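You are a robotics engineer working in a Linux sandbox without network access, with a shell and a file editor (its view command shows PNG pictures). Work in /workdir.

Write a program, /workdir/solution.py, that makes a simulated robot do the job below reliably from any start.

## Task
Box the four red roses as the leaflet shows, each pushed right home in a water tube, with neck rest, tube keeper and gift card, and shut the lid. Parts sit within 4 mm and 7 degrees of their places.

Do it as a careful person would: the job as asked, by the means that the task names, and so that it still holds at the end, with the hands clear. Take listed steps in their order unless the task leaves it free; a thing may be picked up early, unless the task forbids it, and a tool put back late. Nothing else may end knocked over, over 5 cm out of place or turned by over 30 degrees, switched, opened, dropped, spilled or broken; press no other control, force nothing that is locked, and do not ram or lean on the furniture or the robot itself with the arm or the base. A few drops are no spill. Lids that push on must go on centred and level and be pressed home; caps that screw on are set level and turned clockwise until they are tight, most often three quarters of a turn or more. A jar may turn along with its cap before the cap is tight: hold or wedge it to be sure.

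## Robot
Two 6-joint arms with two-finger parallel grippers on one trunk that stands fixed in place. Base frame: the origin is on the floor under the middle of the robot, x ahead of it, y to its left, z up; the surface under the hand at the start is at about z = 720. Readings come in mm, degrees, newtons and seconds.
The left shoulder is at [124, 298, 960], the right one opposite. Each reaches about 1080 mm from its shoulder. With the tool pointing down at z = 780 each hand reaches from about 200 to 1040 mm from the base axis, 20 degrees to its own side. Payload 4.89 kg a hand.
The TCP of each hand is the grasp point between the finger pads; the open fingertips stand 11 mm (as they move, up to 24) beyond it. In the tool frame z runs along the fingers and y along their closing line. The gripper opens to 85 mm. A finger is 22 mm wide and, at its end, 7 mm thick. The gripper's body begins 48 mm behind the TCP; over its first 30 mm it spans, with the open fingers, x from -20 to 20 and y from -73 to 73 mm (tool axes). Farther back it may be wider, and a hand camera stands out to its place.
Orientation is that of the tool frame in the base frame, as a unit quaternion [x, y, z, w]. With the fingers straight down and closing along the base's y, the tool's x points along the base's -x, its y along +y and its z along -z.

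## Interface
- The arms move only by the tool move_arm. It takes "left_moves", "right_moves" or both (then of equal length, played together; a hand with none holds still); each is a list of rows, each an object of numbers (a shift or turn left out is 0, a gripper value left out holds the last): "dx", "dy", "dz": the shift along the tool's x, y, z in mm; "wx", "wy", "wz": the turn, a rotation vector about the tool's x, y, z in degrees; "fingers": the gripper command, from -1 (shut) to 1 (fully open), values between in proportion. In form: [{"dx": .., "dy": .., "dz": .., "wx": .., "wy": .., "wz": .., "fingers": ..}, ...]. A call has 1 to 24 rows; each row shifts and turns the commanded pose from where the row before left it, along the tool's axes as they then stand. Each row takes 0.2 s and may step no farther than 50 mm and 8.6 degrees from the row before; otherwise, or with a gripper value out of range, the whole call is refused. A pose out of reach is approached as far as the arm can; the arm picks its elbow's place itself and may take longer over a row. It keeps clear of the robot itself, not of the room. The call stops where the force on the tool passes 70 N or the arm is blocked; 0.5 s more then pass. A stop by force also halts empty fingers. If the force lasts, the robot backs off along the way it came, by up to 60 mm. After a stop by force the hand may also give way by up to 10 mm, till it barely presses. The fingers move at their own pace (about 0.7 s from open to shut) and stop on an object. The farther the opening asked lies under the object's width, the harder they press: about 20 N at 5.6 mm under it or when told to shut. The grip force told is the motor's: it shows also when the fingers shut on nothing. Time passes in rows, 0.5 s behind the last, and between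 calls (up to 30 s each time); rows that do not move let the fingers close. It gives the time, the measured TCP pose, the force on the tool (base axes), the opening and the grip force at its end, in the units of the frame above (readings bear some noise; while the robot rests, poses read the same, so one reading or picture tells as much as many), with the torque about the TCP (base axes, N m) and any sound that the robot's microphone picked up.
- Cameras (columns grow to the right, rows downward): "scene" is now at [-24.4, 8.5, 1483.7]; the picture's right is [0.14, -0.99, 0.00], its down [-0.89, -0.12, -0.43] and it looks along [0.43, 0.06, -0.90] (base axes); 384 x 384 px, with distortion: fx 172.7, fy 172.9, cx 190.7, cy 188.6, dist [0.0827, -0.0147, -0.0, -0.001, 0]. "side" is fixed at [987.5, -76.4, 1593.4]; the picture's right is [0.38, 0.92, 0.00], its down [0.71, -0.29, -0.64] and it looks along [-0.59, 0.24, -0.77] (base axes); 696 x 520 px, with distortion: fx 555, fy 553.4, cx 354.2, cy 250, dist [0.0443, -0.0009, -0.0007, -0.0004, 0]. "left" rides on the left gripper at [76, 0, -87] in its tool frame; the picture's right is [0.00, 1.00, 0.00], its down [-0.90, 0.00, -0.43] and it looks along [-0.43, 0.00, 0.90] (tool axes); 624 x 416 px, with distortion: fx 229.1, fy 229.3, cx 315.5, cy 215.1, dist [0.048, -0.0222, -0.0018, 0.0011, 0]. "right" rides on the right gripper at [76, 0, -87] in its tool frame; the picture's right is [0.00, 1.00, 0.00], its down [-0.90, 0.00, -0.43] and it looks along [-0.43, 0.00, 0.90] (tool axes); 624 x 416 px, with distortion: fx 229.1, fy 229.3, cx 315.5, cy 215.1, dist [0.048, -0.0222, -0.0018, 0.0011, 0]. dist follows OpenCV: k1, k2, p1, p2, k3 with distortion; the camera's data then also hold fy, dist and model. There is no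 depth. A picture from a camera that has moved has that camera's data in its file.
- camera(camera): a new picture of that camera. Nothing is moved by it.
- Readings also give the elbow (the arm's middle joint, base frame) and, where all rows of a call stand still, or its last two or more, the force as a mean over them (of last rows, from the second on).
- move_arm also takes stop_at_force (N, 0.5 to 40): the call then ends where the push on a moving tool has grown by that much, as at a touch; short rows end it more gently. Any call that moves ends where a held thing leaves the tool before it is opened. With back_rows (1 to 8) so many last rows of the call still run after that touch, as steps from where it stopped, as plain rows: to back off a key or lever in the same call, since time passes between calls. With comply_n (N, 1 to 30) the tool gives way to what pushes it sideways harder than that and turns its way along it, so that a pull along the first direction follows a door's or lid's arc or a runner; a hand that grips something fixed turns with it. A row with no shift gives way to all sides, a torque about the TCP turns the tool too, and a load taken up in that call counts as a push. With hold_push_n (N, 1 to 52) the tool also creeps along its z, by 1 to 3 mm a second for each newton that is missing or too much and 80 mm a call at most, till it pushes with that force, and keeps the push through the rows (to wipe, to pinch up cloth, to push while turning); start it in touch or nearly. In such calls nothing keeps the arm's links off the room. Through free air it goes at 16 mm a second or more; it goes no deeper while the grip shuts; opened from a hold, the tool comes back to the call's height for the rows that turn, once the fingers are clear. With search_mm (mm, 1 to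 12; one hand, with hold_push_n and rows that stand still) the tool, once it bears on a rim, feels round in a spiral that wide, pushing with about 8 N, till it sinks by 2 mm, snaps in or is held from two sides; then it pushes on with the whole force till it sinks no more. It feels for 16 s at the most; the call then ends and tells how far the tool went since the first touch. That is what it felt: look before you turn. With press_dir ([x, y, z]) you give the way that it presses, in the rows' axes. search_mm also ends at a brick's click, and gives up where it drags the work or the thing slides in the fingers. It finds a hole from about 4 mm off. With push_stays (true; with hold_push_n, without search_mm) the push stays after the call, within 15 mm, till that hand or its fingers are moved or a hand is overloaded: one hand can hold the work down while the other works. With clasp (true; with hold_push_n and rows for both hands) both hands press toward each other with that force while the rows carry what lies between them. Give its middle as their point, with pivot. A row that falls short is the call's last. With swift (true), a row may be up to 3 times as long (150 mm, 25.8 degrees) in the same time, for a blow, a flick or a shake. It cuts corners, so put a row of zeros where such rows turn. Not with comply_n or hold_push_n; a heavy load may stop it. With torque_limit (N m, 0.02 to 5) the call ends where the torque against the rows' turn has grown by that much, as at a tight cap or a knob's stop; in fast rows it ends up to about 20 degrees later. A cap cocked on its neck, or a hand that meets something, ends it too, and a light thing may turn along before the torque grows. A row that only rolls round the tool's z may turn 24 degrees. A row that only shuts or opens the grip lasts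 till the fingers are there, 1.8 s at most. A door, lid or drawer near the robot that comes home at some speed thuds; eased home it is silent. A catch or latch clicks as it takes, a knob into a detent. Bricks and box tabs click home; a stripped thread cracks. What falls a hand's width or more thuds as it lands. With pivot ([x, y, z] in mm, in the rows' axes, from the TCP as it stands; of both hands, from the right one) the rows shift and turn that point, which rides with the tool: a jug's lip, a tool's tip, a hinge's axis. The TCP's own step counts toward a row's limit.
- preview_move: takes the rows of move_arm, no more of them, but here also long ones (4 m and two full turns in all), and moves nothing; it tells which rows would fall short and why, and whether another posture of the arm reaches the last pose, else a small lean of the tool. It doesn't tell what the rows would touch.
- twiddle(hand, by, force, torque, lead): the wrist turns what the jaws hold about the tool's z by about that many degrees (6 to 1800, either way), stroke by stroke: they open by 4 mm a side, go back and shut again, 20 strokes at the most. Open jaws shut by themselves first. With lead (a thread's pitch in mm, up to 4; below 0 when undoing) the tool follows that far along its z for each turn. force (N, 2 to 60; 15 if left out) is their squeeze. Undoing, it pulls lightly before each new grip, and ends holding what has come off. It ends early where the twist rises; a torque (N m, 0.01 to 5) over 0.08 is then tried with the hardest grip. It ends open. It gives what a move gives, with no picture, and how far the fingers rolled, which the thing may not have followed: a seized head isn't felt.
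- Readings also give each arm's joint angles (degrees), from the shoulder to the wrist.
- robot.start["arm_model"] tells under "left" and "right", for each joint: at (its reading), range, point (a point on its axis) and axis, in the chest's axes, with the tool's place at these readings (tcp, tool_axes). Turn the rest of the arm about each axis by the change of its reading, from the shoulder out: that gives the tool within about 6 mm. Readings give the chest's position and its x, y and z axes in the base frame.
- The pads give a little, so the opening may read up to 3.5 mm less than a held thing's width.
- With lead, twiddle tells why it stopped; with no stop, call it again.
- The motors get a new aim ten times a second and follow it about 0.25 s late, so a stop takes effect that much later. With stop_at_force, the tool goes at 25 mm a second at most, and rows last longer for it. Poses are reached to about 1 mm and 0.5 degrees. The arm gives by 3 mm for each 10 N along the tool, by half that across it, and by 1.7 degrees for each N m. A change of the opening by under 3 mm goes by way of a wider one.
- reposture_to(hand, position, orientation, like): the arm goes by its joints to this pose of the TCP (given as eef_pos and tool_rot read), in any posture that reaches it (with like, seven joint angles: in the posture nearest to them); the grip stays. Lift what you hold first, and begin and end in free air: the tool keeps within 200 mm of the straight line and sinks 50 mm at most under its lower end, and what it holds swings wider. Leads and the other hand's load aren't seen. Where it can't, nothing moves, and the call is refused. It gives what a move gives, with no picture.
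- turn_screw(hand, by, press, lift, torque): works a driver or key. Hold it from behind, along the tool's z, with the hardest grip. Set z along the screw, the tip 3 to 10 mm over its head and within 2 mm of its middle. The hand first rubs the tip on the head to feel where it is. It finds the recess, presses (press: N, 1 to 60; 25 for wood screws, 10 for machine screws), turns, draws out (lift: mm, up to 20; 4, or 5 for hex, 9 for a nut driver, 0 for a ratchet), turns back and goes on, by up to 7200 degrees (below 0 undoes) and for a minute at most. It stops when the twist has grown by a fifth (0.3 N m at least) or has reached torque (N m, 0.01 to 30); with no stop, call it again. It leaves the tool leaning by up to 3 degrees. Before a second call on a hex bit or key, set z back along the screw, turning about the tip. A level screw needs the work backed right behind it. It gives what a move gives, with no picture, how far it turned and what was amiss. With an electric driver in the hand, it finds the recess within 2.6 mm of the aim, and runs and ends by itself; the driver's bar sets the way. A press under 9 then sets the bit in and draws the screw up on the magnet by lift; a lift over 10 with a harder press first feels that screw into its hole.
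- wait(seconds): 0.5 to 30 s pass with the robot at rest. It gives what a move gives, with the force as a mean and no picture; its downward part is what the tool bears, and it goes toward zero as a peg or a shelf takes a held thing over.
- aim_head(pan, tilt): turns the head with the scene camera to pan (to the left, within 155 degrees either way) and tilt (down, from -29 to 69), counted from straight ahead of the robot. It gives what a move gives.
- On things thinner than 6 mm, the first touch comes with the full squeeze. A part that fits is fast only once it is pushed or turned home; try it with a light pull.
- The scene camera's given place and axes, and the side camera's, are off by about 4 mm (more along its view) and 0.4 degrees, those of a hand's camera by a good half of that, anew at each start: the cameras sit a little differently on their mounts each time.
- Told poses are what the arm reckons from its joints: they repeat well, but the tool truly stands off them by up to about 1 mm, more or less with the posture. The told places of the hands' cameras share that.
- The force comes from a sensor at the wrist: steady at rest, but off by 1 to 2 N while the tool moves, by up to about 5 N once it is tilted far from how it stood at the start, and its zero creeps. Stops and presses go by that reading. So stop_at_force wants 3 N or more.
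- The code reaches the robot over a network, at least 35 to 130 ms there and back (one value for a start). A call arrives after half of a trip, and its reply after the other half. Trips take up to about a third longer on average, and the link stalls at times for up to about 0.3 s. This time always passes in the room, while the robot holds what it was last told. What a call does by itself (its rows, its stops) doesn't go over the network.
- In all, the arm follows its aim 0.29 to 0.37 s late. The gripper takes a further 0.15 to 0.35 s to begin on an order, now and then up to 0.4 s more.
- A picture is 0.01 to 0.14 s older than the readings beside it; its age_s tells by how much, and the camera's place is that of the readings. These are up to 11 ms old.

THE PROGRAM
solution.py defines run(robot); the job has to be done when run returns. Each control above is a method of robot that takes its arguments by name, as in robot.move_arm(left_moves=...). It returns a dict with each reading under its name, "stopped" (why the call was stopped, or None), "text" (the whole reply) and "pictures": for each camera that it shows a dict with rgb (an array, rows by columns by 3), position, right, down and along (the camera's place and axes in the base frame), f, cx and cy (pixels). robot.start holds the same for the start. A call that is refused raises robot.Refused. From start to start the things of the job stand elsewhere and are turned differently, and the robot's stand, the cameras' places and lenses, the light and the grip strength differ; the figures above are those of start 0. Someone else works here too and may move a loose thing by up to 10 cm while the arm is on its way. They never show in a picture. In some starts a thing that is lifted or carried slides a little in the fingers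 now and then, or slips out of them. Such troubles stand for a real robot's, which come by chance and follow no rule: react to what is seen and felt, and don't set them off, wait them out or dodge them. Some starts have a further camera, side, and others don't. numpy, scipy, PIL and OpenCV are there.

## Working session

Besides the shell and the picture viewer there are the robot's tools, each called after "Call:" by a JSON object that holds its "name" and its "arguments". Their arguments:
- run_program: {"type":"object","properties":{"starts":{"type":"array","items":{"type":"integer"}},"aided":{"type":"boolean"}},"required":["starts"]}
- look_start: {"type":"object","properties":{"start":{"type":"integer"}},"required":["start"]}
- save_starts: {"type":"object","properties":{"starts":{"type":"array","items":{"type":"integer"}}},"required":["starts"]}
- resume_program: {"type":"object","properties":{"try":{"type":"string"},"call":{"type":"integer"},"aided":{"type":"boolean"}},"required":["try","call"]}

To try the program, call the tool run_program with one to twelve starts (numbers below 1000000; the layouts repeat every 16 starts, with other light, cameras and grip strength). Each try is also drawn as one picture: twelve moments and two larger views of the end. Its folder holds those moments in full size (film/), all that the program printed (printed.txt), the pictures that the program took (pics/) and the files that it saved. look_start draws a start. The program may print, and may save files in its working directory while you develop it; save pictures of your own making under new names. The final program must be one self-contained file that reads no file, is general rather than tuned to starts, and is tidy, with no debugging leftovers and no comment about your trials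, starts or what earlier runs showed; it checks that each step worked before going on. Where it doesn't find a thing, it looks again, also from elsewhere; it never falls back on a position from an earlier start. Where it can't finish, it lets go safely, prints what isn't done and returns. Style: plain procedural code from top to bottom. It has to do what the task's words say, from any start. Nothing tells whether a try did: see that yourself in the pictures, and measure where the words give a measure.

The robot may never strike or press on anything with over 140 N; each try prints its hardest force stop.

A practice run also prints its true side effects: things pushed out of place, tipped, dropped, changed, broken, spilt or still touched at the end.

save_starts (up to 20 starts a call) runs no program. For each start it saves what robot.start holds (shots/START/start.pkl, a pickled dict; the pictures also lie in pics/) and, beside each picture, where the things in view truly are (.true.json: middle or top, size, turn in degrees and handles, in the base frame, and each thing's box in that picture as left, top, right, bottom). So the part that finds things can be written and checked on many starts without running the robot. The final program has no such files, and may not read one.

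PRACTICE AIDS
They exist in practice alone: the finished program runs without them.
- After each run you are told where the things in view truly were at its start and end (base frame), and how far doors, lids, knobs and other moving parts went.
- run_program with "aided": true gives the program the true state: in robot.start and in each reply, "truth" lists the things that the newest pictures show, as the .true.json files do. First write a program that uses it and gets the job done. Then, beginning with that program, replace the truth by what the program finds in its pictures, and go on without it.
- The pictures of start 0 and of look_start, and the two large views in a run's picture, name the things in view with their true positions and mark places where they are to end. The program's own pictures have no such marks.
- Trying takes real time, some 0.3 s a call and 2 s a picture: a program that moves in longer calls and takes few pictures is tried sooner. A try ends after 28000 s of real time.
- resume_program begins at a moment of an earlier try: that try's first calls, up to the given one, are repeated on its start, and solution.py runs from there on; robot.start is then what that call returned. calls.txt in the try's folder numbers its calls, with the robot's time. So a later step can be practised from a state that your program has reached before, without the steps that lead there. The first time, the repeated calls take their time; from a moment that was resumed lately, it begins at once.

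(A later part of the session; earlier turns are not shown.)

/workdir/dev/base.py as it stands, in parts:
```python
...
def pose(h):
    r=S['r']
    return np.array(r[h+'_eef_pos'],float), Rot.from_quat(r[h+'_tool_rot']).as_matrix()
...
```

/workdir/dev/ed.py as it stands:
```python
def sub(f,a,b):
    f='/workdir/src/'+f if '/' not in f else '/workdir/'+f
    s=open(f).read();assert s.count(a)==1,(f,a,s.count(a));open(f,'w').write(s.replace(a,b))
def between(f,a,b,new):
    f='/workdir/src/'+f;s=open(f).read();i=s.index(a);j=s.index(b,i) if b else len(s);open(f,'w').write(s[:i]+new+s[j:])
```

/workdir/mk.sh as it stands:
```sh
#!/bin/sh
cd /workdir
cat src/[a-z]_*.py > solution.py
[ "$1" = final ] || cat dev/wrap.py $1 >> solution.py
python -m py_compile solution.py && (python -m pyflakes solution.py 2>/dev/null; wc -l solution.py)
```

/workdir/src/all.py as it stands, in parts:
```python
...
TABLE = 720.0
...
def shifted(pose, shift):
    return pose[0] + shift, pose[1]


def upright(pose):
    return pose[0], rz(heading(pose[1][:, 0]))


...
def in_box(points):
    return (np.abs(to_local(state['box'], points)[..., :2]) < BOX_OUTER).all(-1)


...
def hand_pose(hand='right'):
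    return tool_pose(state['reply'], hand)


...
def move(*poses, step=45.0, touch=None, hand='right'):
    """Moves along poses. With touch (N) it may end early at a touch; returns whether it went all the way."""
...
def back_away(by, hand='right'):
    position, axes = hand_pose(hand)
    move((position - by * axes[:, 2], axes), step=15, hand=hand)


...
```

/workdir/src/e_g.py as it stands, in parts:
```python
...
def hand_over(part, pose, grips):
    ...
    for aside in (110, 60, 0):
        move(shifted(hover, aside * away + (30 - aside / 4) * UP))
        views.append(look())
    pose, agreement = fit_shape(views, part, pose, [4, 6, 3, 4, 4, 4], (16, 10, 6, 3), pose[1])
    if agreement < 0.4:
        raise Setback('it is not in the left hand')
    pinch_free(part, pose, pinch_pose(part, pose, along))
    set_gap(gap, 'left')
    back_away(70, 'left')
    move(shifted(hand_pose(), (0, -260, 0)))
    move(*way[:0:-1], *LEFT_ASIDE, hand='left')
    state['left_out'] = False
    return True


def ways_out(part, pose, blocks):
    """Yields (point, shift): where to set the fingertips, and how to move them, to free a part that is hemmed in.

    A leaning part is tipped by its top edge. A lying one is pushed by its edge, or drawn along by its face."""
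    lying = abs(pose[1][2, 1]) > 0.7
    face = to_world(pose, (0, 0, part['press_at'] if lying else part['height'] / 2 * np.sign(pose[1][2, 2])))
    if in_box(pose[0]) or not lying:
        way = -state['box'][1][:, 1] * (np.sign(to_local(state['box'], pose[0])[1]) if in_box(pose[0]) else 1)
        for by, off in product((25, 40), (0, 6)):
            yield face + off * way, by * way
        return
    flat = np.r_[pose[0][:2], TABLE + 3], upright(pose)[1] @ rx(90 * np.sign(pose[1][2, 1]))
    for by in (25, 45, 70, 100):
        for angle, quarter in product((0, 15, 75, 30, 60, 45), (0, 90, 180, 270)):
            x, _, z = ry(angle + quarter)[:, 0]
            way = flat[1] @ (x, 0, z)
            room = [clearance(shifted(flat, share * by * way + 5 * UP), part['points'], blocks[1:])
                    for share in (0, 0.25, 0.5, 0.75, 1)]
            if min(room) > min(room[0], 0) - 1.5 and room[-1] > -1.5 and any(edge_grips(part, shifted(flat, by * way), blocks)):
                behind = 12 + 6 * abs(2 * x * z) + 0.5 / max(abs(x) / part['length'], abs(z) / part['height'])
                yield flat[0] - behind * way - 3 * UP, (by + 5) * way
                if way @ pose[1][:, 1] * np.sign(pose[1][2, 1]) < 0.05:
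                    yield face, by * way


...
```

```bash
cd /workdir/dev && cat > p5.py <<'E'
from ed import *
sub('e_g.py',"""    back_away(70, 'left')
    move(shifted(hand_pose(), (0, -260, 0)))
""","""    move(shifted(hand_pose(), 40 * hand_pose('left')[1][:, 2]), step=10)
    move(shifted(hand_pose(), 240 * away))
""")
sub('e_g.py',"""        for by, off in product((25, 40), (0, 6)):
            yield face + off * way, by * way
        return
""","""        tips = [(face + off * way, by * way) for by, off in product((25, 40), (0, 6))]
        ends = [(np.r_[(pose[0] - (part['length'] / 2 + 12) * along + 9 * way)[:2], TABLE], 35 * along)
                for along in (upright(pose)[1][:, 0], -upright(pose)[1][:, 0]) if not in_box(pose[0])]
        yield from tips + ends if abs(pose[1][2, 1]) < 0.3 else ends + tips
        return
""")
sub('e_g.py',"A leaning part is tipped by its top edge. A lying one is pushed by its edge, or drawn along by its face.","A leaning part is laid flat, by its top edge or by a push at its end. A lying one is pushed by its edge,\n    or drawn along by its face.")
E
python p5.py; grep -h 'fit lay_rose q' ../runs/02[04]_*/out.txt | awk '{print $6}' | sort -n | awk '{a[NR]=$1}END{print NR,a[1],a[2],a[3],a[int(NR/2)],a[NR-2],a[NR-1],a[NR]}'; for f in ../runs/02[04]_*/out.txt; do grep -B2 -E '>>> rose.*(slid|slipped)' $f | grep -v '^--' | awk '{printf "%s ", ($2==">>>"? $0 "\n" : ($2=="LOOK"? $4 : ($2=="held_cut_end"? $3 : ($2=="MOVE"? $0:""))))}' ; done | cut -c1-220
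```

```text
88 -0.4 -0.4 -0.2 1.1 2.2 4.9 5.8
push_into_tube -9.2  193.6 >>> rose 1: it has slid in the fingers.
 push_into_tube -3.2  257.3 >>> rose 1: it has slid in the fingers.
 push_into_tube -12.0  343.4 >>> rose 3: it has slid in the fingers.
 push_into_tube -1.8  247.9 >>> rose 2: it has slid in the fingers.
 push_into_tube -3.5  375.4 >>> rose 3: it has slid in the fingers.
   440.0   MOVE FAILED take_rose 310.6 -173.5 776.4 at 310.8 -173.4 776.5 None []  440.0 >>> rose 4: it slipped out of the fingers.
   175.3   MOVE FAILED take_rose 360.4 -443.5 777.6 at 359.8 -443.1 777.1 None []  175.3 >>> rose 1: it slipped out of the fingers.
 push_into_tube -3.5  222.7 >>> rose 1: it has slid in the fingers.
 push_into_tube -4.5  245.3 >>> rose 2: it has slid in the fingers.
 push_into_tube -5.5  279.6 >>> rose 2: it has slid in the fingers.
 push_into_tube -7.0  344.1 >>> rose 2: it has slid in the fingers.
 take_rose -13.5  424.5 >>> rose 4: it has slid in the fingers.
 push_into_tube -5.8  191.0 >>> rose 1: it has slid in the fingers.
 push_into_tube -3.0  208.8 >>> rose 1: it has slid in the fingers.
 push_into_tube -4.5  188.6 >>> rose 1: it has slid in the fingers.
 push_into_tube -3.0  339.8 >>> rose 2: it has slid in the fingers.
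 push_into_tube -5.2  357.1 >>> rose 3: it has slid in the fingers.
 push_into_tube -3.5  498.1 >>> rose 4: it has slid in the fingers.
 push_into_tube -2.5  560.7 >>> rose 4: it has slid in the fingers.
   614.1   MOVE FAILED take_rose 412.0 -213.5 776.5 at 411.6 -213.2 776.8 None []  614.1 >>> rose 4: it slipped out of the fingers.
 
```

```bash
cd /workdir && ./mk.sh
```

```text
1658 solution.py
```

Call:
{"name": "run_program", "arguments": {"starts": [32,33,34,35,36,37,38,39,40,41,42,43], "aided": true}}

```text
start 32: the program ran to its end; ended at 655 s after 447 calls; force stops 0; side effects: none; picture: runs/027_start32/film.png
truly, at the start (base frame, mm): long rose box middle [368.0, 111.0, 752.0], turned -91.0 degrees; neck rest middle [187.0, 182.0, 745.0], turned -99.0 degrees; tube keeper middle [222.0, 177.0, 753.0], turned -99.0 degrees; gift card middle [182.0, 23.0, 753.0], turned -81.0 degrees; water tube middle [264.0, 358.0, 766.0], turned -83.0 degrees; water tube middle [310.0, 363.0, 766.0], turned -83.0 degrees; water tube middle [356.0, 368.0, 766.0], turned -83.0 degrees; water tube middle [401.0, 373.0, 766.0], turned -83.0 degrees; long red rose middle [332.0, -114.0, 733.0], turned 0.0 degrees; short red rose middle [297.0, -157.0, 734.0], turned 0.0 degrees; long red rose middle [332.0, -200.0, 733.0], turned 0.0 degrees; short red rose middle [297.0, -243.0, 734.0], turned 0.0 degrees; rose box lid middle [486.0, 109.0, 863.0], turned to 112.0 degrees (shut 0.0, open 112.0); tube rack middle [333.0, 366.0, 738.0], turned -83.0 degrees; rose box leaflet middle [638.0, 80.0, 853.0], turned -95.0 degrees; slotted block middle [205.0, 180.0, 729.0], turned -99.0 degrees
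truly, at the end (base frame, mm): long rose box middle [369.0, 112.0, 752.0], turned -92.0 degrees; neck rest middle [369.0, 99.0, 743.0], turned 178.0 degrees; tube keeper middle [373.0, 256.0, 751.0], turned 178.0 degrees; gift card middle [291.0, 157.0, 751.0], turned -92.0 degrees; water tube middle [423.0, 249.0, 750.0], turned 179.0 degrees; water tube middle [390.0, 250.0, 752.0], turned 179.0 degrees; water tube middle [356.0, 251.0, 750.0], turned 179.0 degrees; water tube middle [323.0, 252.0, 752.0], turned 178.0 degrees; long red rose middle [318.0, 111.0, 750.0], turned 170.0 degrees; short red rose middle [353.0, 146.0, 750.0], turned 0.0 degrees; long red rose middle [386.0, 109.0, 750.0], turned 66.0 degrees; short red rose middle [421.0, 143.0, 750.0], turned -1.0 degrees; rose box lid middle [368.0, 112.0, 786.0], turned to -0.0 degrees (shut 0.0, open 112.0); slotted block middle [229.0, 178.0, 729.0], turned -99.0 degrees; card holder middle [207.0, 23.0, 728.0], turned -81.0 degrees; tube rack middle [333.0, 365.0, 738.0], turned -83.0 degrees
truly, parts that move: rose box lid turns from 0 (shut) to 112 (open) degrees: 112 at the start, -0 to 112 on the way, -0 at the end
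655 The roses are boxed and the lid is shut.

start 33: the program ran to its end; ended at 662 s after 470 calls; force stops 0; side effects: none; picture: runs/027_start33/film.png
truly, at the start (base frame, mm): long rose box middle [374.0, -19.0, 752.0], turned -91.0 degrees; neck rest middle [205.0, 29.0, 745.0], turned -78.0 degrees; tube keeper middle [240.0, 37.0, 753.0], turned -78.0 degrees; gift card middle [225.0, -107.0, 753.0], turned -112.0 degrees; water tube middle [257.0, 213.0, 766.0], turned -85.0 degrees; water tube middle [303.0, 217.0, 766.0], turned -85.0 degrees; water tube middle [349.0, 221.0, 766.0], turned -85.0 degrees; water tube middle [395.0, 225.0, 766.0], turned -85.0 degrees; long red rose middle [332.0, -264.0, 733.0], turned 0.0 degrees; short red rose middle [297.0, -307.0, 734.0], turned 0.0 degrees; long red rose middle [332.0, -350.0, 733.0], turned 0.0 degrees; short red rose middle [297.0, -393.0, 734.0], turned 0.0 degrees; rose box lid middle [491.0, -21.0, 863.0], turned to 112.0 degrees (shut 0.0, open 112.0); rose box leaflet middle [627.0, -139.0, 853.0], turned -88.0 degrees; satin reel middle [818.0, 115.0, 733.0], turned -180.0 degrees; satin reel middle [818.0, 25.0, 733.0], turned -180.0 degrees
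truly, at the end (base frame, mm): long rose box middle [369.0, -19.0, 752.0], turned -91.0 degrees; neck rest middle [370.0, -31.0, 743.0], turned 179.0 degrees; tube keeper middle [371.0, 127.0, 751.0], turned 179.0 degrees; gift card middle [290.0, 26.0, 751.0], turned -91.0 degrees; water tube middle [422.0, 118.0, 750.0], turned 180.0 degrees; water tube middle [388.0, 120.0, 752.0], turned -180.0 degrees; water tube middle [353.0, 118.0, 750.0], turned 180.0 degrees; water tube middle [320.0, 120.0, 752.0], turned 180.0 degrees; long red rose middle [318.0, -21.0, 750.0], turned 176.0 degrees; short red rose middle [353.0, 13.0, 750.0], turned 0.0 degrees; long red rose middle [387.0, -20.0, 750.0], turned 41.0 degrees; short red rose middle [421.0, 12.0, 750.0], turned 0.0 degrees; rose box lid middle [368.0, -19.0, 786.0], turned to -0.0 degrees (shut 0.0, open 112.0); slotted block middle [229.0, 34.0, 729.0], turned -78.0 degrees; card holder middle [227.0, -108.0, 728.0], turned -112.0 degrees; tube rack middle [327.0, 220.0, 738.0], turned -85.0 degrees
truly, parts that move: rose box lid turns from 0 (shut) to 112 (open) degrees: 112 at the start, -0 to 112 on the way, -0 at the end
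214 rose 1: it has slid in the fingers.
662 The roses are boxed and the lid is shut.

start 34: the program ran to its end; ended at 596 s after 397 calls; force stops 0; side effects: none; picture: runs/027_start34/film.png
truly, at the start (base frame, mm): long rose box middle [528.0, 11.0, 752.0], turned -88.0 degrees; neck rest middle [324.0, 166.0, 745.0], turned -101.0 degrees; tube keeper middle [359.0, 159.0, 753.0], turned -101.0 degrees; gift card middle [318.0, -49.0, 753.0], turned -96.0 degrees; water tube middle [443.0, 270.0, 766.0], turned -98.0 degrees; water tube middle [488.0, 264.0, 766.0], turned -98.0 degrees; water tube middle [534.0, 257.0, 766.0], turned -98.0 degrees; water tube middle [580.0, 251.0, 766.0], turned -98.0 degrees; long red rose middle [482.0, -214.0, 733.0], turned 0.0 degrees; short red rose middle [447.0, -257.0, 734.0], turned 0.0 degrees; long red rose middle [482.0, -300.0, 733.0], turned 0.0 degrees; short red rose middle [446.0, -343.0, 734.0], turned 0.0 degrees; tube rack middle [511.0, 260.0, 738.0], turned -98.0 degrees; rose box lid middle [646.0, 15.0, 863.0], turned to 112.0 degrees (shut 0.0, open 112.0); rose box leaflet middle [793.0, -121.0, 853.0], turned -92.0 degrees; slotted block middle [341.0, 163.0, 729.0], turned -101.0 degrees
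truly, at the end (base frame, mm): long rose box middle [527.0, 11.0, 752.0], turned -88.0 degrees; neck rest middle [528.0, 0.0, 743.0], turned -178.0 degrees; tube keeper middle [522.0, 156.0, 751.0], turned -178.0 degrees; gift card middle [447.0, 52.0, 751.0], turned -88.0 degrees; water tube middle [573.0, 151.0, 750.0], turned -178.0 degrees; water tube middle [540.0, 150.0, 752.0], turned -178.0 degrees; water tube middle [505.0, 150.0, 750.0], turned -178.0 degrees; water tube middle [472.0, 149.0, 752.0], turned -177.0 degrees; long red rose middle [476.0, 8.0, 750.0], turned 179.0 degrees; short red rose middle [509.0, 44.0, 750.0], turned 4.0 degrees; long red rose middle [545.0, 10.0, 750.0], turned 30.0 degrees; short red rose middle [577.0, 46.0, 750.0], turned 2.0 degrees; rose box lid middle [526.0, 11.0, 786.0], turned to -0.0 degrees (shut 0.0, open 112.0); card holder middle [321.0, -50.0, 728.0], turned -96.0 degrees; slotted block middle [341.0, 163.0, 729.0], turned -101.0 degrees; tube rack middle [512.0, 260.0, 738.0], turned -98.0 degrees
truly, parts that move: rose box lid turns from 0 (shut) to 112 (open) degrees: 112 at the start, -0 to 112 on the way, -0 at the end
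596 The roses are boxed and the lid is shut.

start 35: the program ran to its end; ended at 623 s after 401 calls; force stops 0; side effects: none; picture: runs/027_start35/film.png
truly, at the start (base frame, mm): long rose box middle [394.0, 71.0, 752.0], turned -89.0 degrees; neck rest middle [220.0, 155.0, 745.0], turned -81.0 degrees; tube keeper middle [256.0, 161.0, 753.0], turned -81.0 degrees; gift card middle [258.0, -34.0, 753.0], turned -102.0 degrees; water tube middle [349.0, 307.0, 766.0], turned -85.0 degrees; water tube middle [395.0, 312.0, 766.0], turned -85.0 degrees; water tube middle [441.0, 316.0, 766.0], turned -85.0 degrees; water tube middle [486.0, 320.0, 766.0], turned -85.0 degrees; long red rose middle [382.0, -164.0, 733.0], turned 0.0 degrees; short red rose middle [347.0, -207.0, 734.0], turned 0.0 degrees; long red rose middle [382.0, -250.0, 733.0], turned 0.0 degrees; short red rose middle [347.0, -293.0, 734.0], turned 0.0 degrees; rose box lid middle [512.0, 72.0, 863.0], turned to 112.0 degrees (shut 0.0, open 112.0); rose box leaflet middle [715.0, 11.0, 853.0], turned -89.0 degrees; tube rack middle [418.0, 314.0, 738.0], turned -85.0 degrees; satin reel middle [880.0, 305.0, 733.0], turned 180.0 degrees
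truly, at the end (base frame, mm): long rose box middle [394.0, 70.0, 752.0], turned -89.0 degrees; neck rest middle [394.0, 58.0, 743.0], turned -179.0 degrees; tube keeper middle [391.0, 216.0, 751.0], turned -180.0 degrees; gift card middle [314.0, 113.0, 751.0], turned -89.0 degrees; water tube middle [444.0, 209.0, 750.0], turned -179.0 degrees; water tube middle [409.0, 209.0, 752.0], turned -179.0 degrees; water tube middle [374.0, 209.0, 750.0], turned -179.0 degrees; water tube middle [341.0, 209.0, 752.0], turned -179.0 degrees; long red rose middle [343.0, 68.0, 750.0], turned 177.0 degrees; short red rose middle [376.0, 103.0, 750.0], turned 1.0 degrees; long red rose middle [411.0, 69.0, 750.0], turned 21.0 degrees; short red rose middle [445.0, 103.0, 750.0], turned 1.0 degrees; rose box lid middle [393.0, 70.0, 786.0], turned to -0.0 degrees (shut 0.0, open 112.0); slotted block middle [238.0, 158.0, 729.0], turned -81.0 degrees; card holder middle [261.0, -34.0, 728.0], turned -101.0 degrees; tube rack middle [418.0, 313.0, 738.0], turned -85.0 degrees
truly, parts that move: rose box lid turns from 0 (shut) to 112 (open) degrees: 112 at the start, -0 to 112 on the way, -0 at the end
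623 The roses are boxed and the lid is shut.

start 36: the program ran to its end; ended at 665 s after 458 calls; force stops 0; side effects: none; picture: runs/027_start36/film.png
truly, at the start (base frame, mm): long rose box middle [516.0, -84.0, 752.0], turned -93.0 degrees; neck rest middle [337.0, 3.0, 745.0], turned -94.0 degrees; tube keeper middle [373.0, 0.0, 753.0], turned -94.0 degrees; gift card middle [326.0, -205.0, 753.0], turned -85.0 degrees; water tube middle [287.0, 156.0, 766.0], turned -85.0 degrees; water tube middle [333.0, 160.0, 766.0], turned -85.0 degrees; water tube middle [379.0, 165.0, 766.0], turned -85.0 degrees; water tube middle [425.0, 169.0, 766.0], turned -85.0 degrees; long red rose middle [432.0, -314.0, 733.0], turned 0.0 degrees; short red rose middle [397.0, -357.0, 734.0], turned 0.0 degrees; long red rose middle [432.0, -400.0, 733.0], turned 0.0 degrees; short red rose middle [397.0, -443.0, 734.0], turned 0.0 degrees; rose box lid middle [634.0, -90.0, 863.0], turned to 112.0 degrees (shut 0.0, open 112.0); rose box leaflet middle [732.0, -185.0, 853.0], turned -90.0 degrees; slotted block middle [355.0, 1.0, 729.0], turned -94.0 degrees; tube rack middle [356.0, 163.0, 738.0], turned -85.0 degrees
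truly, at the end (base frame, mm): long rose box middle [518.0, -84.0, 752.0], turned -93.0 degrees; neck rest middle [518.0, -96.0, 743.0], turned 177.0 degrees; tube keeper middle [526.0, 62.0, 751.0], turned 177.0 degrees; gift card middle [441.0, -37.0, 751.0], turned -93.0 degrees; water tube middle [577.0, 52.0, 750.0], turned 177.0 degrees; water tube middle [543.0, 54.0, 752.0], turned 178.0 degrees; water tube middle [509.0, 56.0, 750.0], turned 178.0 degrees; water tube middle [475.0, 58.0, 752.0], turned 178.0 degrees; long red rose middle [468.0, -83.0, 750.0], turned 173.0 degrees; short red rose middle [504.0, -49.0, 750.0], turned 177.0 degrees; long red rose middle [536.0, -86.0, 750.0], turned 14.0 degrees; short red rose middle [572.0, -54.0, 750.0], turned -2.0 degrees; rose box lid middle [517.0, -83.0, 786.0], turned to -0.0 degrees (shut 0.0, open 112.0); slotted block middle [355.0, 1.0, 729.0], turned -94.0 degrees; card holder middle [329.0, -204.0, 728.0], turned -85.0 degrees; tube rack middle [357.0, 162.0, 738.0], turned -85.0 degrees
truly, parts that move: rose box lid turns from 0 (shut) to 112 (open) degrees: 112 at the start, -0 to 112 on the way, -0 at the end
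183 rose 1: it has slid in the fingers.
665 The roses are boxed and the lid is shut.

start 37: the program ran to its end; ended at 1132 s after 959 calls; force stops 0; side effects: none; picture: runs/027_start37/film.png
truly, at the start (base frame, mm): long rose box middle [401.0, 111.0, 752.0], turned -90.0 degrees; neck rest middle [235.0, 224.0, 745.0], turned -87.0 degrees; tube keeper middle [271.0, 225.0, 753.0], turned -87.0 degrees; gift card middle [241.0, -31.0, 753.0], turned -97.0 degrees; water tube middle [328.0, 352.0, 766.0], turned -88.0 degrees; water tube middle [374.0, 354.0, 766.0], turned -88.0 degrees; water tube middle [420.0, 355.0, 766.0], turned -88.0 degrees; water tube middle [466.0, 357.0, 766.0], turned -88.0 degrees; long red rose middle [382.0, -114.0, 733.0], turned 0.0 degrees; short red rose middle [347.0, -157.0, 734.0], turned 0.0 degrees; long red rose middle [382.0, -200.0, 733.0], turned 0.0 degrees; short red rose middle [347.0, -243.0, 734.0], turned 0.0 degrees; rose box lid middle [518.0, 112.0, 863.0], turned to 112.0 degrees (shut 0.0, open 112.0); rose box leaflet middle [616.0, 180.0, 853.0], turned -91.0 degrees; tube rack middle [397.0, 355.0, 738.0], turned -88.0 degrees; slotted block middle [253.0, 224.0, 729.0], turned -87.0 degrees
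truly, at the end (base frame, mm): long rose box middle [401.0, 111.0, 752.0], turned -90.0 degrees; neck rest middle [235.0, 224.0, 745.0], turned -87.0 degrees; tube keeper middle [271.0, 225.0, 753.0], turned -87.0 degrees; gift card middle [321.0, 151.0, 760.0], turned -89.0 degrees; water tube middle [328.0, 352.0, 766.0], turned -88.0 degrees; water tube middle [374.0, 354.0, 766.0], turned -88.0 degrees; water tube middle [420.0, 355.0, 766.0], turned -88.0 degrees; water tube middle [466.0, 357.0, 766.0], turned -88.0 degrees; long red rose middle [382.0, -114.0, 733.0], turned 0.0 degrees; short red rose middle [347.0, -157.0, 734.0], turned 0.0 degrees; long red rose middle [382.0, -200.0, 733.0], turned 0.0 degrees; short red rose middle [347.0, -243.0, 734.0], turned 0.0 degrees; rose box lid middle [518.0, 112.0, 863.0], turned to 112.0 degrees (shut 0.0, open 112.0); rose box leaflet middle [616.0, 180.0, 853.0], turned -91.0 degrees; card holder middle [244.0, -32.0, 728.0], turned -96.0 degrees; slotted block middle [253.0, 224.0, 729.0], turned -87.0 degrees
truly, parts that move: rose box lid turns from 0 (shut) to 112 (open) degrees: 112 at the start, 112 to 112 on the way, 112 at the end
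114 gift card: it does not sit in its place.
241 gift card: it is not in sight.
403 gift card: it is not in sight.
554 gift card: it is not in sight.
706 gift card: it is not in sight.
849 gift card: it is not in sight.
980 gift card: it is not in sight.
1128 gift card: it is not in sight.
1132 Not done: gift card, neck rest, rose 1, rose 2, rose 3, rose 4, tube keeper, lid

start 38: the program ran to its end; ended at 634 s after 442 calls; force stops 0; side effects: none; picture: runs/027_start38/film.png
truly, at the start (base frame, mm): long rose box middle [413.0, 109.0, 752.0], turned -91.0 degrees; neck rest middle [183.0, 238.0, 745.0], turned -91.0 degrees; tube keeper middle [219.0, 237.0, 753.0], turned -91.0 degrees; gift card middle [266.0, 88.0, 753.0], turned -98.0 degrees; water tube middle [291.0, 348.0, 766.0], turned -87.0 degrees; water tube middle [337.0, 350.0, 766.0], turned -87.0 degrees; water tube middle [383.0, 353.0, 766.0], turned -87.0 degrees; water tube middle [429.0, 356.0, 766.0], turned -87.0 degrees; long red rose middle [332.0, -114.0, 733.0], turned 0.0 degrees; short red rose middle [297.0, -157.0, 734.0], turned 0.0 degrees; long red rose middle [332.0, -200.0, 733.0], turned 0.0 degrees; short red rose middle [297.0, -243.0, 734.0], turned 0.0 degrees; rose box leaflet middle [659.0, -21.0, 853.0], turned -87.0 degrees; rose box lid middle [530.0, 107.0, 863.0], turned to 112.0 degrees (shut 0.0, open 112.0); tube rack middle [360.0, 352.0, 738.0], turned -87.0 degrees; satin reel middle [830.0, 355.0, 733.0], turned -180.0 degrees
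truly, at the end (base frame, mm): long rose box middle [411.0, 109.0, 752.0], turned -91.0 degrees; neck rest middle [412.0, 97.0, 743.0], turned 179.0 degrees; tube keeper middle [414.0, 254.0, 751.0], turned 179.0 degrees; gift card middle [332.0, 153.0, 751.0], turned -91.0 degrees; water tube middle [465.0, 246.0, 750.0], turned 179.0 degrees; water tube middle [431.0, 247.0, 752.0], turned -180.0 degrees; water tube middle [396.0, 248.0, 750.0], turned 179.0 degrees; water tube middle [362.0, 247.0, 752.0], turned 180.0 degrees; long red rose middle [430.0, 106.0, 750.0], turned 81.0 degrees; short red rose middle [395.0, 142.0, 750.0], turned 0.0 degrees; long red rose middle [360.0, 106.0, 750.0], turned 175.0 degrees; short red rose middle [463.0, 140.0, 750.0], turned -1.0 degrees; rose box lid middle [410.0, 109.0, 786.0], turned to -0.0 degrees (shut 0.0, open 112.0); card holder middle [268.0, 87.0, 728.0], turned -98.0 degrees; slotted block middle [230.0, 237.0, 729.0], turned -91.0 degrees; tube rack middle [360.0, 352.0, 738.0], turned -87.0 degrees
truly, parts that move: rose box lid turns from 0 (shut) to 112 (open) degrees: 112 at the start, -0 to 112 on the way, -0 at the end
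634 The roses are boxed and the lid is shut.

start 39: the program ran to its end; ended at 608 s after 395 calls; force stops 0; side effects: none; picture: runs/027_start39/film.png
truly, at the start (base frame, mm): long rose box middle [461.0, 58.0, 752.0], turned -90.0 degrees; neck rest middle [273.0, 115.0, 745.0], turned -95.0 degrees; tube keeper middle [308.0, 112.0, 753.0], turned -95.0 degrees; gift card middle [303.0, -31.0, 753.0], turned -105.0 degrees; water tube middle [361.0, 304.0, 766.0], turned -85.0 degrees; water tube middle [407.0, 307.0, 766.0], turned -85.0 degrees; water tube middle [453.0, 311.0, 766.0], turned -85.0 degrees; water tube middle [499.0, 314.0, 766.0], turned -85.0 degrees; long red rose middle [382.0, -164.0, 733.0], turned 0.0 degrees; short red rose middle [347.0, -207.0, 734.0], turned 0.0 degrees; long red rose middle [382.0, -250.0, 733.0], turned 0.0 degrees; short red rose middle [347.0, -293.0, 734.0], turned 0.0 degrees; rose box lid middle [578.0, 59.0, 863.0], turned to 112.0 degrees (shut 0.0, open 112.0); tube rack middle [430.0, 309.0, 738.0], turned -85.0 degrees; rose box leaflet middle [706.0, 70.0, 853.0], turned -86.0 degrees; card holder middle [307.0, -32.0, 728.0], turned -105.0 degrees
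truly, at the end (base frame, mm): long rose box middle [460.0, 59.0, 752.0], turned -90.0 degrees; neck rest middle [460.0, 47.0, 743.0], turned 180.0 degrees; tube keeper middle [460.0, 204.0, 751.0], turned 180.0 degrees; gift card middle [382.0, 102.0, 751.0], turned -90.0 degrees; water tube middle [512.0, 196.0, 750.0], turned 180.0 degrees; water tube middle [477.0, 196.0, 752.0], turned -180.0 degrees; water tube middle [443.0, 196.0, 750.0], turned 180.0 degrees; water tube middle [410.0, 196.0, 752.0], turned -180.0 degrees; long red rose middle [409.0, 56.0, 750.0], turned 176.0 degrees; short red rose middle [442.0, 90.0, 750.0], turned 0.0 degrees; long red rose middle [476.0, 56.0, 750.0], turned 58.0 degrees; short red rose middle [511.0, 90.0, 750.0], turned 0.0 degrees; rose box lid middle [459.0, 59.0, 786.0], turned to -0.0 degrees (shut 0.0, open 112.0); slotted block middle [290.0, 114.0, 729.0], turned -95.0 degrees; card holder middle [306.0, -31.0, 728.0], turned -105.0 degrees; tube rack middle [432.0, 311.0, 738.0], turned -85.0 degrees
truly, parts that move: rose box lid turns from 0 (shut) to 112 (open) degrees: 112 at the start, -0 to 112 on the way, -0 at the end
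608 The roses are boxed and the lid is shut.

start 40: the program ran to its end; ended at 585 s after 393 calls; force stops 0; side effects: none; picture: runs/027_start40/film.png
truly, at the start (base frame, mm): long rose box middle [486.0, 22.0, 752.0], turned -91.0 degrees; neck rest middle [309.0, 150.0, 745.0], turned -76.0 degrees; tube keeper middle [343.0, 159.0, 753.0], turned -76.0 degrees; gift card middle [287.0, -98.0, 753.0], turned -96.0 degrees; water tube middle [394.0, 264.0, 758.0], turned -133.0 degrees; water tube middle [479.0, 269.0, 766.0], turned -84.0 degrees; water tube middle [525.0, 274.0, 766.0], turned -84.0 degrees; water tube middle [570.0, 278.0, 766.0], turned -84.0 degrees; long red rose middle [432.0, -214.0, 733.0], turned 0.0 degrees; short red rose middle [397.0, -257.0, 734.0], turned 0.0 degrees; long red rose middle [432.0, -300.0, 733.0], turned 0.0 degrees; short red rose middle [396.0, -343.0, 734.0], turned 0.0 degrees; tube rack middle [502.0, 271.0, 738.0], turned -84.0 degrees; rose box lid middle [603.0, 19.0, 863.0], turned to 112.0 degrees (shut 0.0, open 112.0); rose box leaflet middle [735.0, 25.0, 853.0], turned -88.0 degrees; satin reel middle [930.0, 255.0, 733.0], turned 180.0 degrees
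truly, at the end (base frame, mm): long rose box middle [485.0, 21.0, 752.0], turned -91.0 degrees; neck rest middle [486.0, 9.0, 743.0], turned 179.0 degrees; tube keeper middle [488.0, 166.0, 751.0], turned 179.0 degrees; gift card middle [407.0, 65.0, 751.0], turned -91.0 degrees; water tube middle [540.0, 157.0, 750.0], turned 179.0 degrees; water tube middle [505.0, 158.0, 752.0], turned 180.0 degrees; water tube middle [470.0, 158.0, 750.0], turned 180.0 degrees; water tube middle [438.0, 158.0, 752.0], turned 179.0 degrees; long red rose middle [435.0, 18.0, 750.0], turned 174.0 degrees; short red rose middle [470.0, 52.0, 750.0], turned 0.0 degrees; long red rose middle [503.0, 17.0, 750.0], turned 26.0 degrees; short red rose middle [538.0, 51.0, 750.0], turned -1.0 degrees; rose box lid middle [484.0, 21.0, 786.0], turned to -0.0 degrees (shut 0.0, open 112.0); slotted block middle [326.0, 154.0, 729.0], turned -76.0 degrees; card holder middle [290.0, -98.0, 728.0], turned -96.0 degrees; tube rack middle [501.0, 270.0, 738.0], turned -84.0 degrees
truly, parts that move: rose box lid turns from 0 (shut) to 112 (open) degrees: 112 at the start, -0 to 112 on the way, -0 at the end
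584 The roses are boxed and the lid is shut.

start 41: the program ran to its end; ended at 661 s after 421 calls; force stops 0; side effects: none; picture: runs/027_start41/film.png
truly, at the start (base frame, mm): long rose box middle [446.0, 21.0, 752.0], turned -94.0 degrees; neck rest middle [252.0, 192.0, 745.0], turned -91.0 degrees; tube keeper middle [288.0, 192.0, 753.0], turned -91.0 degrees; gift card middle [246.0, -77.0, 753.0], turned -108.0 degrees; water tube middle [351.0, 257.0, 766.0], turned -85.0 degrees; water tube middle [397.0, 261.0, 766.0], turned -85.0 degrees; water tube middle [443.0, 265.0, 766.0], turned -85.0 degrees; water tube middle [528.0, 250.0, 758.0], turned -158.0 degrees; long red rose middle [382.0, -214.0, 733.0], turned 0.0 degrees; short red rose middle [347.0, -257.0, 734.0], turned 0.0 degrees; long red rose middle [382.0, -300.0, 733.0], turned 0.0 degrees; short red rose middle [346.0, -343.0, 734.0], turned 0.0 degrees; rose box lid middle [563.0, 12.0, 863.0], turned to 112.0 degrees (shut 0.0, open 112.0); rose box leaflet middle [697.0, -58.0, 853.0], turned -87.0 degrees; tube rack middle [420.0, 263.0, 738.0], turned -85.0 degrees; satin reel middle [880.0, 255.0, 733.0], turned 180.0 degrees
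truly, at the end (base frame, mm): long rose box middle [444.0, 21.0, 752.0], turned -95.0 degrees; neck rest middle [443.0, 8.0, 743.0], turned 175.0 degrees; tube keeper middle [455.0, 166.0, 751.0], turned 175.0 degrees; gift card middle [368.0, 71.0, 751.0], turned -94.0 degrees; water tube middle [507.0, 154.0, 750.0], turned 175.0 degrees; water tube middle [473.0, 157.0, 752.0], turned 176.0 degrees; water tube middle [438.0, 160.0, 750.0], turned 175.0 degrees; water tube middle [405.0, 163.0, 752.0], turned -8.0 degrees; long red rose middle [393.0, 23.0, 750.0], turned 170.0 degrees; short red rose middle [430.0, 55.0, 750.0], turned -5.0 degrees; long red rose middle [461.0, 17.0, 750.0], turned 13.0 degrees; short red rose middle [498.0, 48.0, 750.0], turned -5.0 degrees; rose box lid middle [443.0, 21.0, 786.0], turned to -0.0 degrees (shut 0.0, open 112.0); card holder middle [248.0, -77.0, 728.0], turned -108.0 degrees; slotted block middle [270.0, 192.0, 729.0], turned -91.0 degrees; tube rack middle [418.0, 262.0, 738.0], turned -85.0 degrees
truly, parts that move: rose box lid turns from 0 (shut) to 112 (open) degrees: 112 at the start, -0 to 112 on the way, -0 at the end
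497 tube keeper: it slipped out of the fingers.
661 The roses are boxed and the lid is shut.

start 42: the program ran to its end; ended at 601 s after 392 calls; force stops 0; side effects: none; picture: runs/027_start42/film.png
truly, at the start (base frame, mm): long rose box middle [571.0, 23.0, 752.0], turned -92.0 degrees; neck rest middle [394.0, 115.0, 745.0], turned -84.0 degrees; tube keeper middle [429.0, 119.0, 753.0], turned -84.0 degrees; gift card middle [314.0, -95.0, 753.0], turned -87.0 degrees; water tube middle [431.0, 257.0, 766.0], turned -83.0 degrees; water tube middle [477.0, 263.0, 766.0], turned -83.0 degrees; water tube middle [522.0, 268.0, 766.0], turned -83.0 degrees; water tube middle [568.0, 274.0, 766.0], turned -83.0 degrees; long red rose middle [482.0, -214.0, 733.0], turned 0.0 degrees; short red rose middle [447.0, -257.0, 734.0], turned 0.0 degrees; long red rose middle [482.0, -300.0, 733.0], turned 0.0 degrees; short red rose middle [446.0, -343.0, 734.0], turned 0.0 degrees; rose box lid middle [688.0, 18.0, 863.0], turned to 112.0 degrees (shut 0.0, open 112.0); tube rack middle [499.0, 266.0, 738.0], turned -83.0 degrees; rose box leaflet middle [796.0, 10.0, 853.0], turned -96.0 degrees; slotted block middle [411.0, 117.0, 729.0], turned -84.0 degrees
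truly, at the end (base frame, mm): long rose box middle [570.0, 23.0, 752.0], turned -92.0 degrees; neck rest middle [570.0, 11.0, 743.0], turned 178.0 degrees; tube keeper middle [576.0, 168.0, 751.0], turned 178.0 degrees; gift card middle [493.0, 68.0, 751.0], turned -91.0 degrees; water tube middle [627.0, 159.0, 750.0], turned 178.0 degrees; water tube middle [593.0, 161.0, 752.0], turned 178.0 degrees; water tube middle [558.0, 162.0, 750.0], turned 178.0 degrees; water tube middle [525.0, 164.0, 752.0], turned 178.0 degrees; long red rose middle [519.0, 23.0, 750.0], turned 173.0 degrees; short red rose middle [555.0, 57.0, 750.0], turned -2.0 degrees; long red rose middle [588.0, 20.0, 750.0], turned 45.0 degrees; short red rose middle [623.0, 54.0, 750.0], turned -2.0 degrees; rose box lid middle [569.0, 23.0, 786.0], turned to -0.0 degrees (shut 0.0, open 112.0); slotted block middle [411.0, 117.0, 729.0], turned -84.0 degrees; card holder middle [317.0, -95.0, 728.0], turned -87.0 degrees; tube rack middle [500.0, 266.0, 738.0], turned -83.0 degrees
truly, parts that move: rose box lid turns from 0 (shut) to 112 (open) degrees: 112 at the start, -0 to 112 on the way, -0 at the end
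601 The roses are boxed and the lid is shut.

start 43: the program ran to its end; ended at 590 s after 392 calls; force stops 0; side effects: none; picture: runs/027_start43/film.png
truly, at the start (base frame, mm): long rose box middle [510.0, 18.0, 752.0], turned -90.0 degrees; neck rest middle [337.0, 132.0, 745.0], turned -96.0 degrees; tube keeper middle [373.0, 128.0, 753.0], turned -96.0 degrees; gift card middle [339.0, -116.0, 753.0], turned -117.0 degrees; water tube middle [426.0, 265.0, 766.0], turned -94.0 degrees; water tube middle [472.0, 262.0, 766.0], turned -94.0 degrees; water tube middle [518.0, 259.0, 766.0], turned -94.0 degrees; water tube middle [563.0, 255.0, 766.0], turned -94.0 degrees; long red rose middle [482.0, -214.0, 733.0], turned 0.0 degrees; short red rose middle [447.0, -257.0, 734.0], turned 0.0 degrees; long red rose middle [482.0, -300.0, 733.0], turned 0.0 degrees; short red rose middle [446.0, -343.0, 734.0], turned 0.0 degrees; tube rack middle [495.0, 260.0, 738.0], turned -94.0 degrees; rose box lid middle [627.0, 18.0, 863.0], turned to 112.0 degrees (shut 0.0, open 112.0); rose box leaflet middle [754.0, 73.0, 853.0], turned -86.0 degrees; slotted block middle [355.0, 130.0, 729.0], turned -96.0 degrees
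truly, at the end (base frame, mm): long rose box middle [508.0, 18.0, 752.0], turned -90.0 degrees; neck rest middle [509.0, 6.0, 743.0], turned 180.0 degrees; tube keeper middle [510.0, 164.0, 751.0], turned 180.0 degrees; gift card middle [430.0, 62.0, 751.0], turned -91.0 degrees; water tube middle [561.0, 156.0, 750.0], turned 180.0 degrees; water tube middle [527.0, 157.0, 752.0], turned -180.0 degrees; water tube middle [493.0, 158.0, 750.0], turned 180.0 degrees; water tube middle [459.0, 158.0, 752.0], turned -180.0 degrees; long red rose middle [458.0, 17.0, 750.0], turned 177.0 degrees; short red rose middle [493.0, 52.0, 750.0], turned 176.0 degrees; long red rose middle [526.0, 16.0, 750.0], turned 22.0 degrees; short red rose middle [561.0, 50.0, 750.0], turned 0.0 degrees; rose box lid middle [507.0, 18.0, 786.0], turned to -0.0 degrees (shut 0.0, open 112.0); slotted block middle [355.0, 130.0, 729.0], turned -96.0 degrees; card holder middle [341.0, -117.0, 728.0], turned -117.0 degrees; tube rack middle [495.0, 260.0, 738.0], turned -94.0 degrees
truly, parts that move: rose box lid turns from 0 (shut) to 112 (open) degrees: 112 at the start, -0 to 112 on the way, -0 at the end
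590 The roses are boxed and the lid is shut.
```

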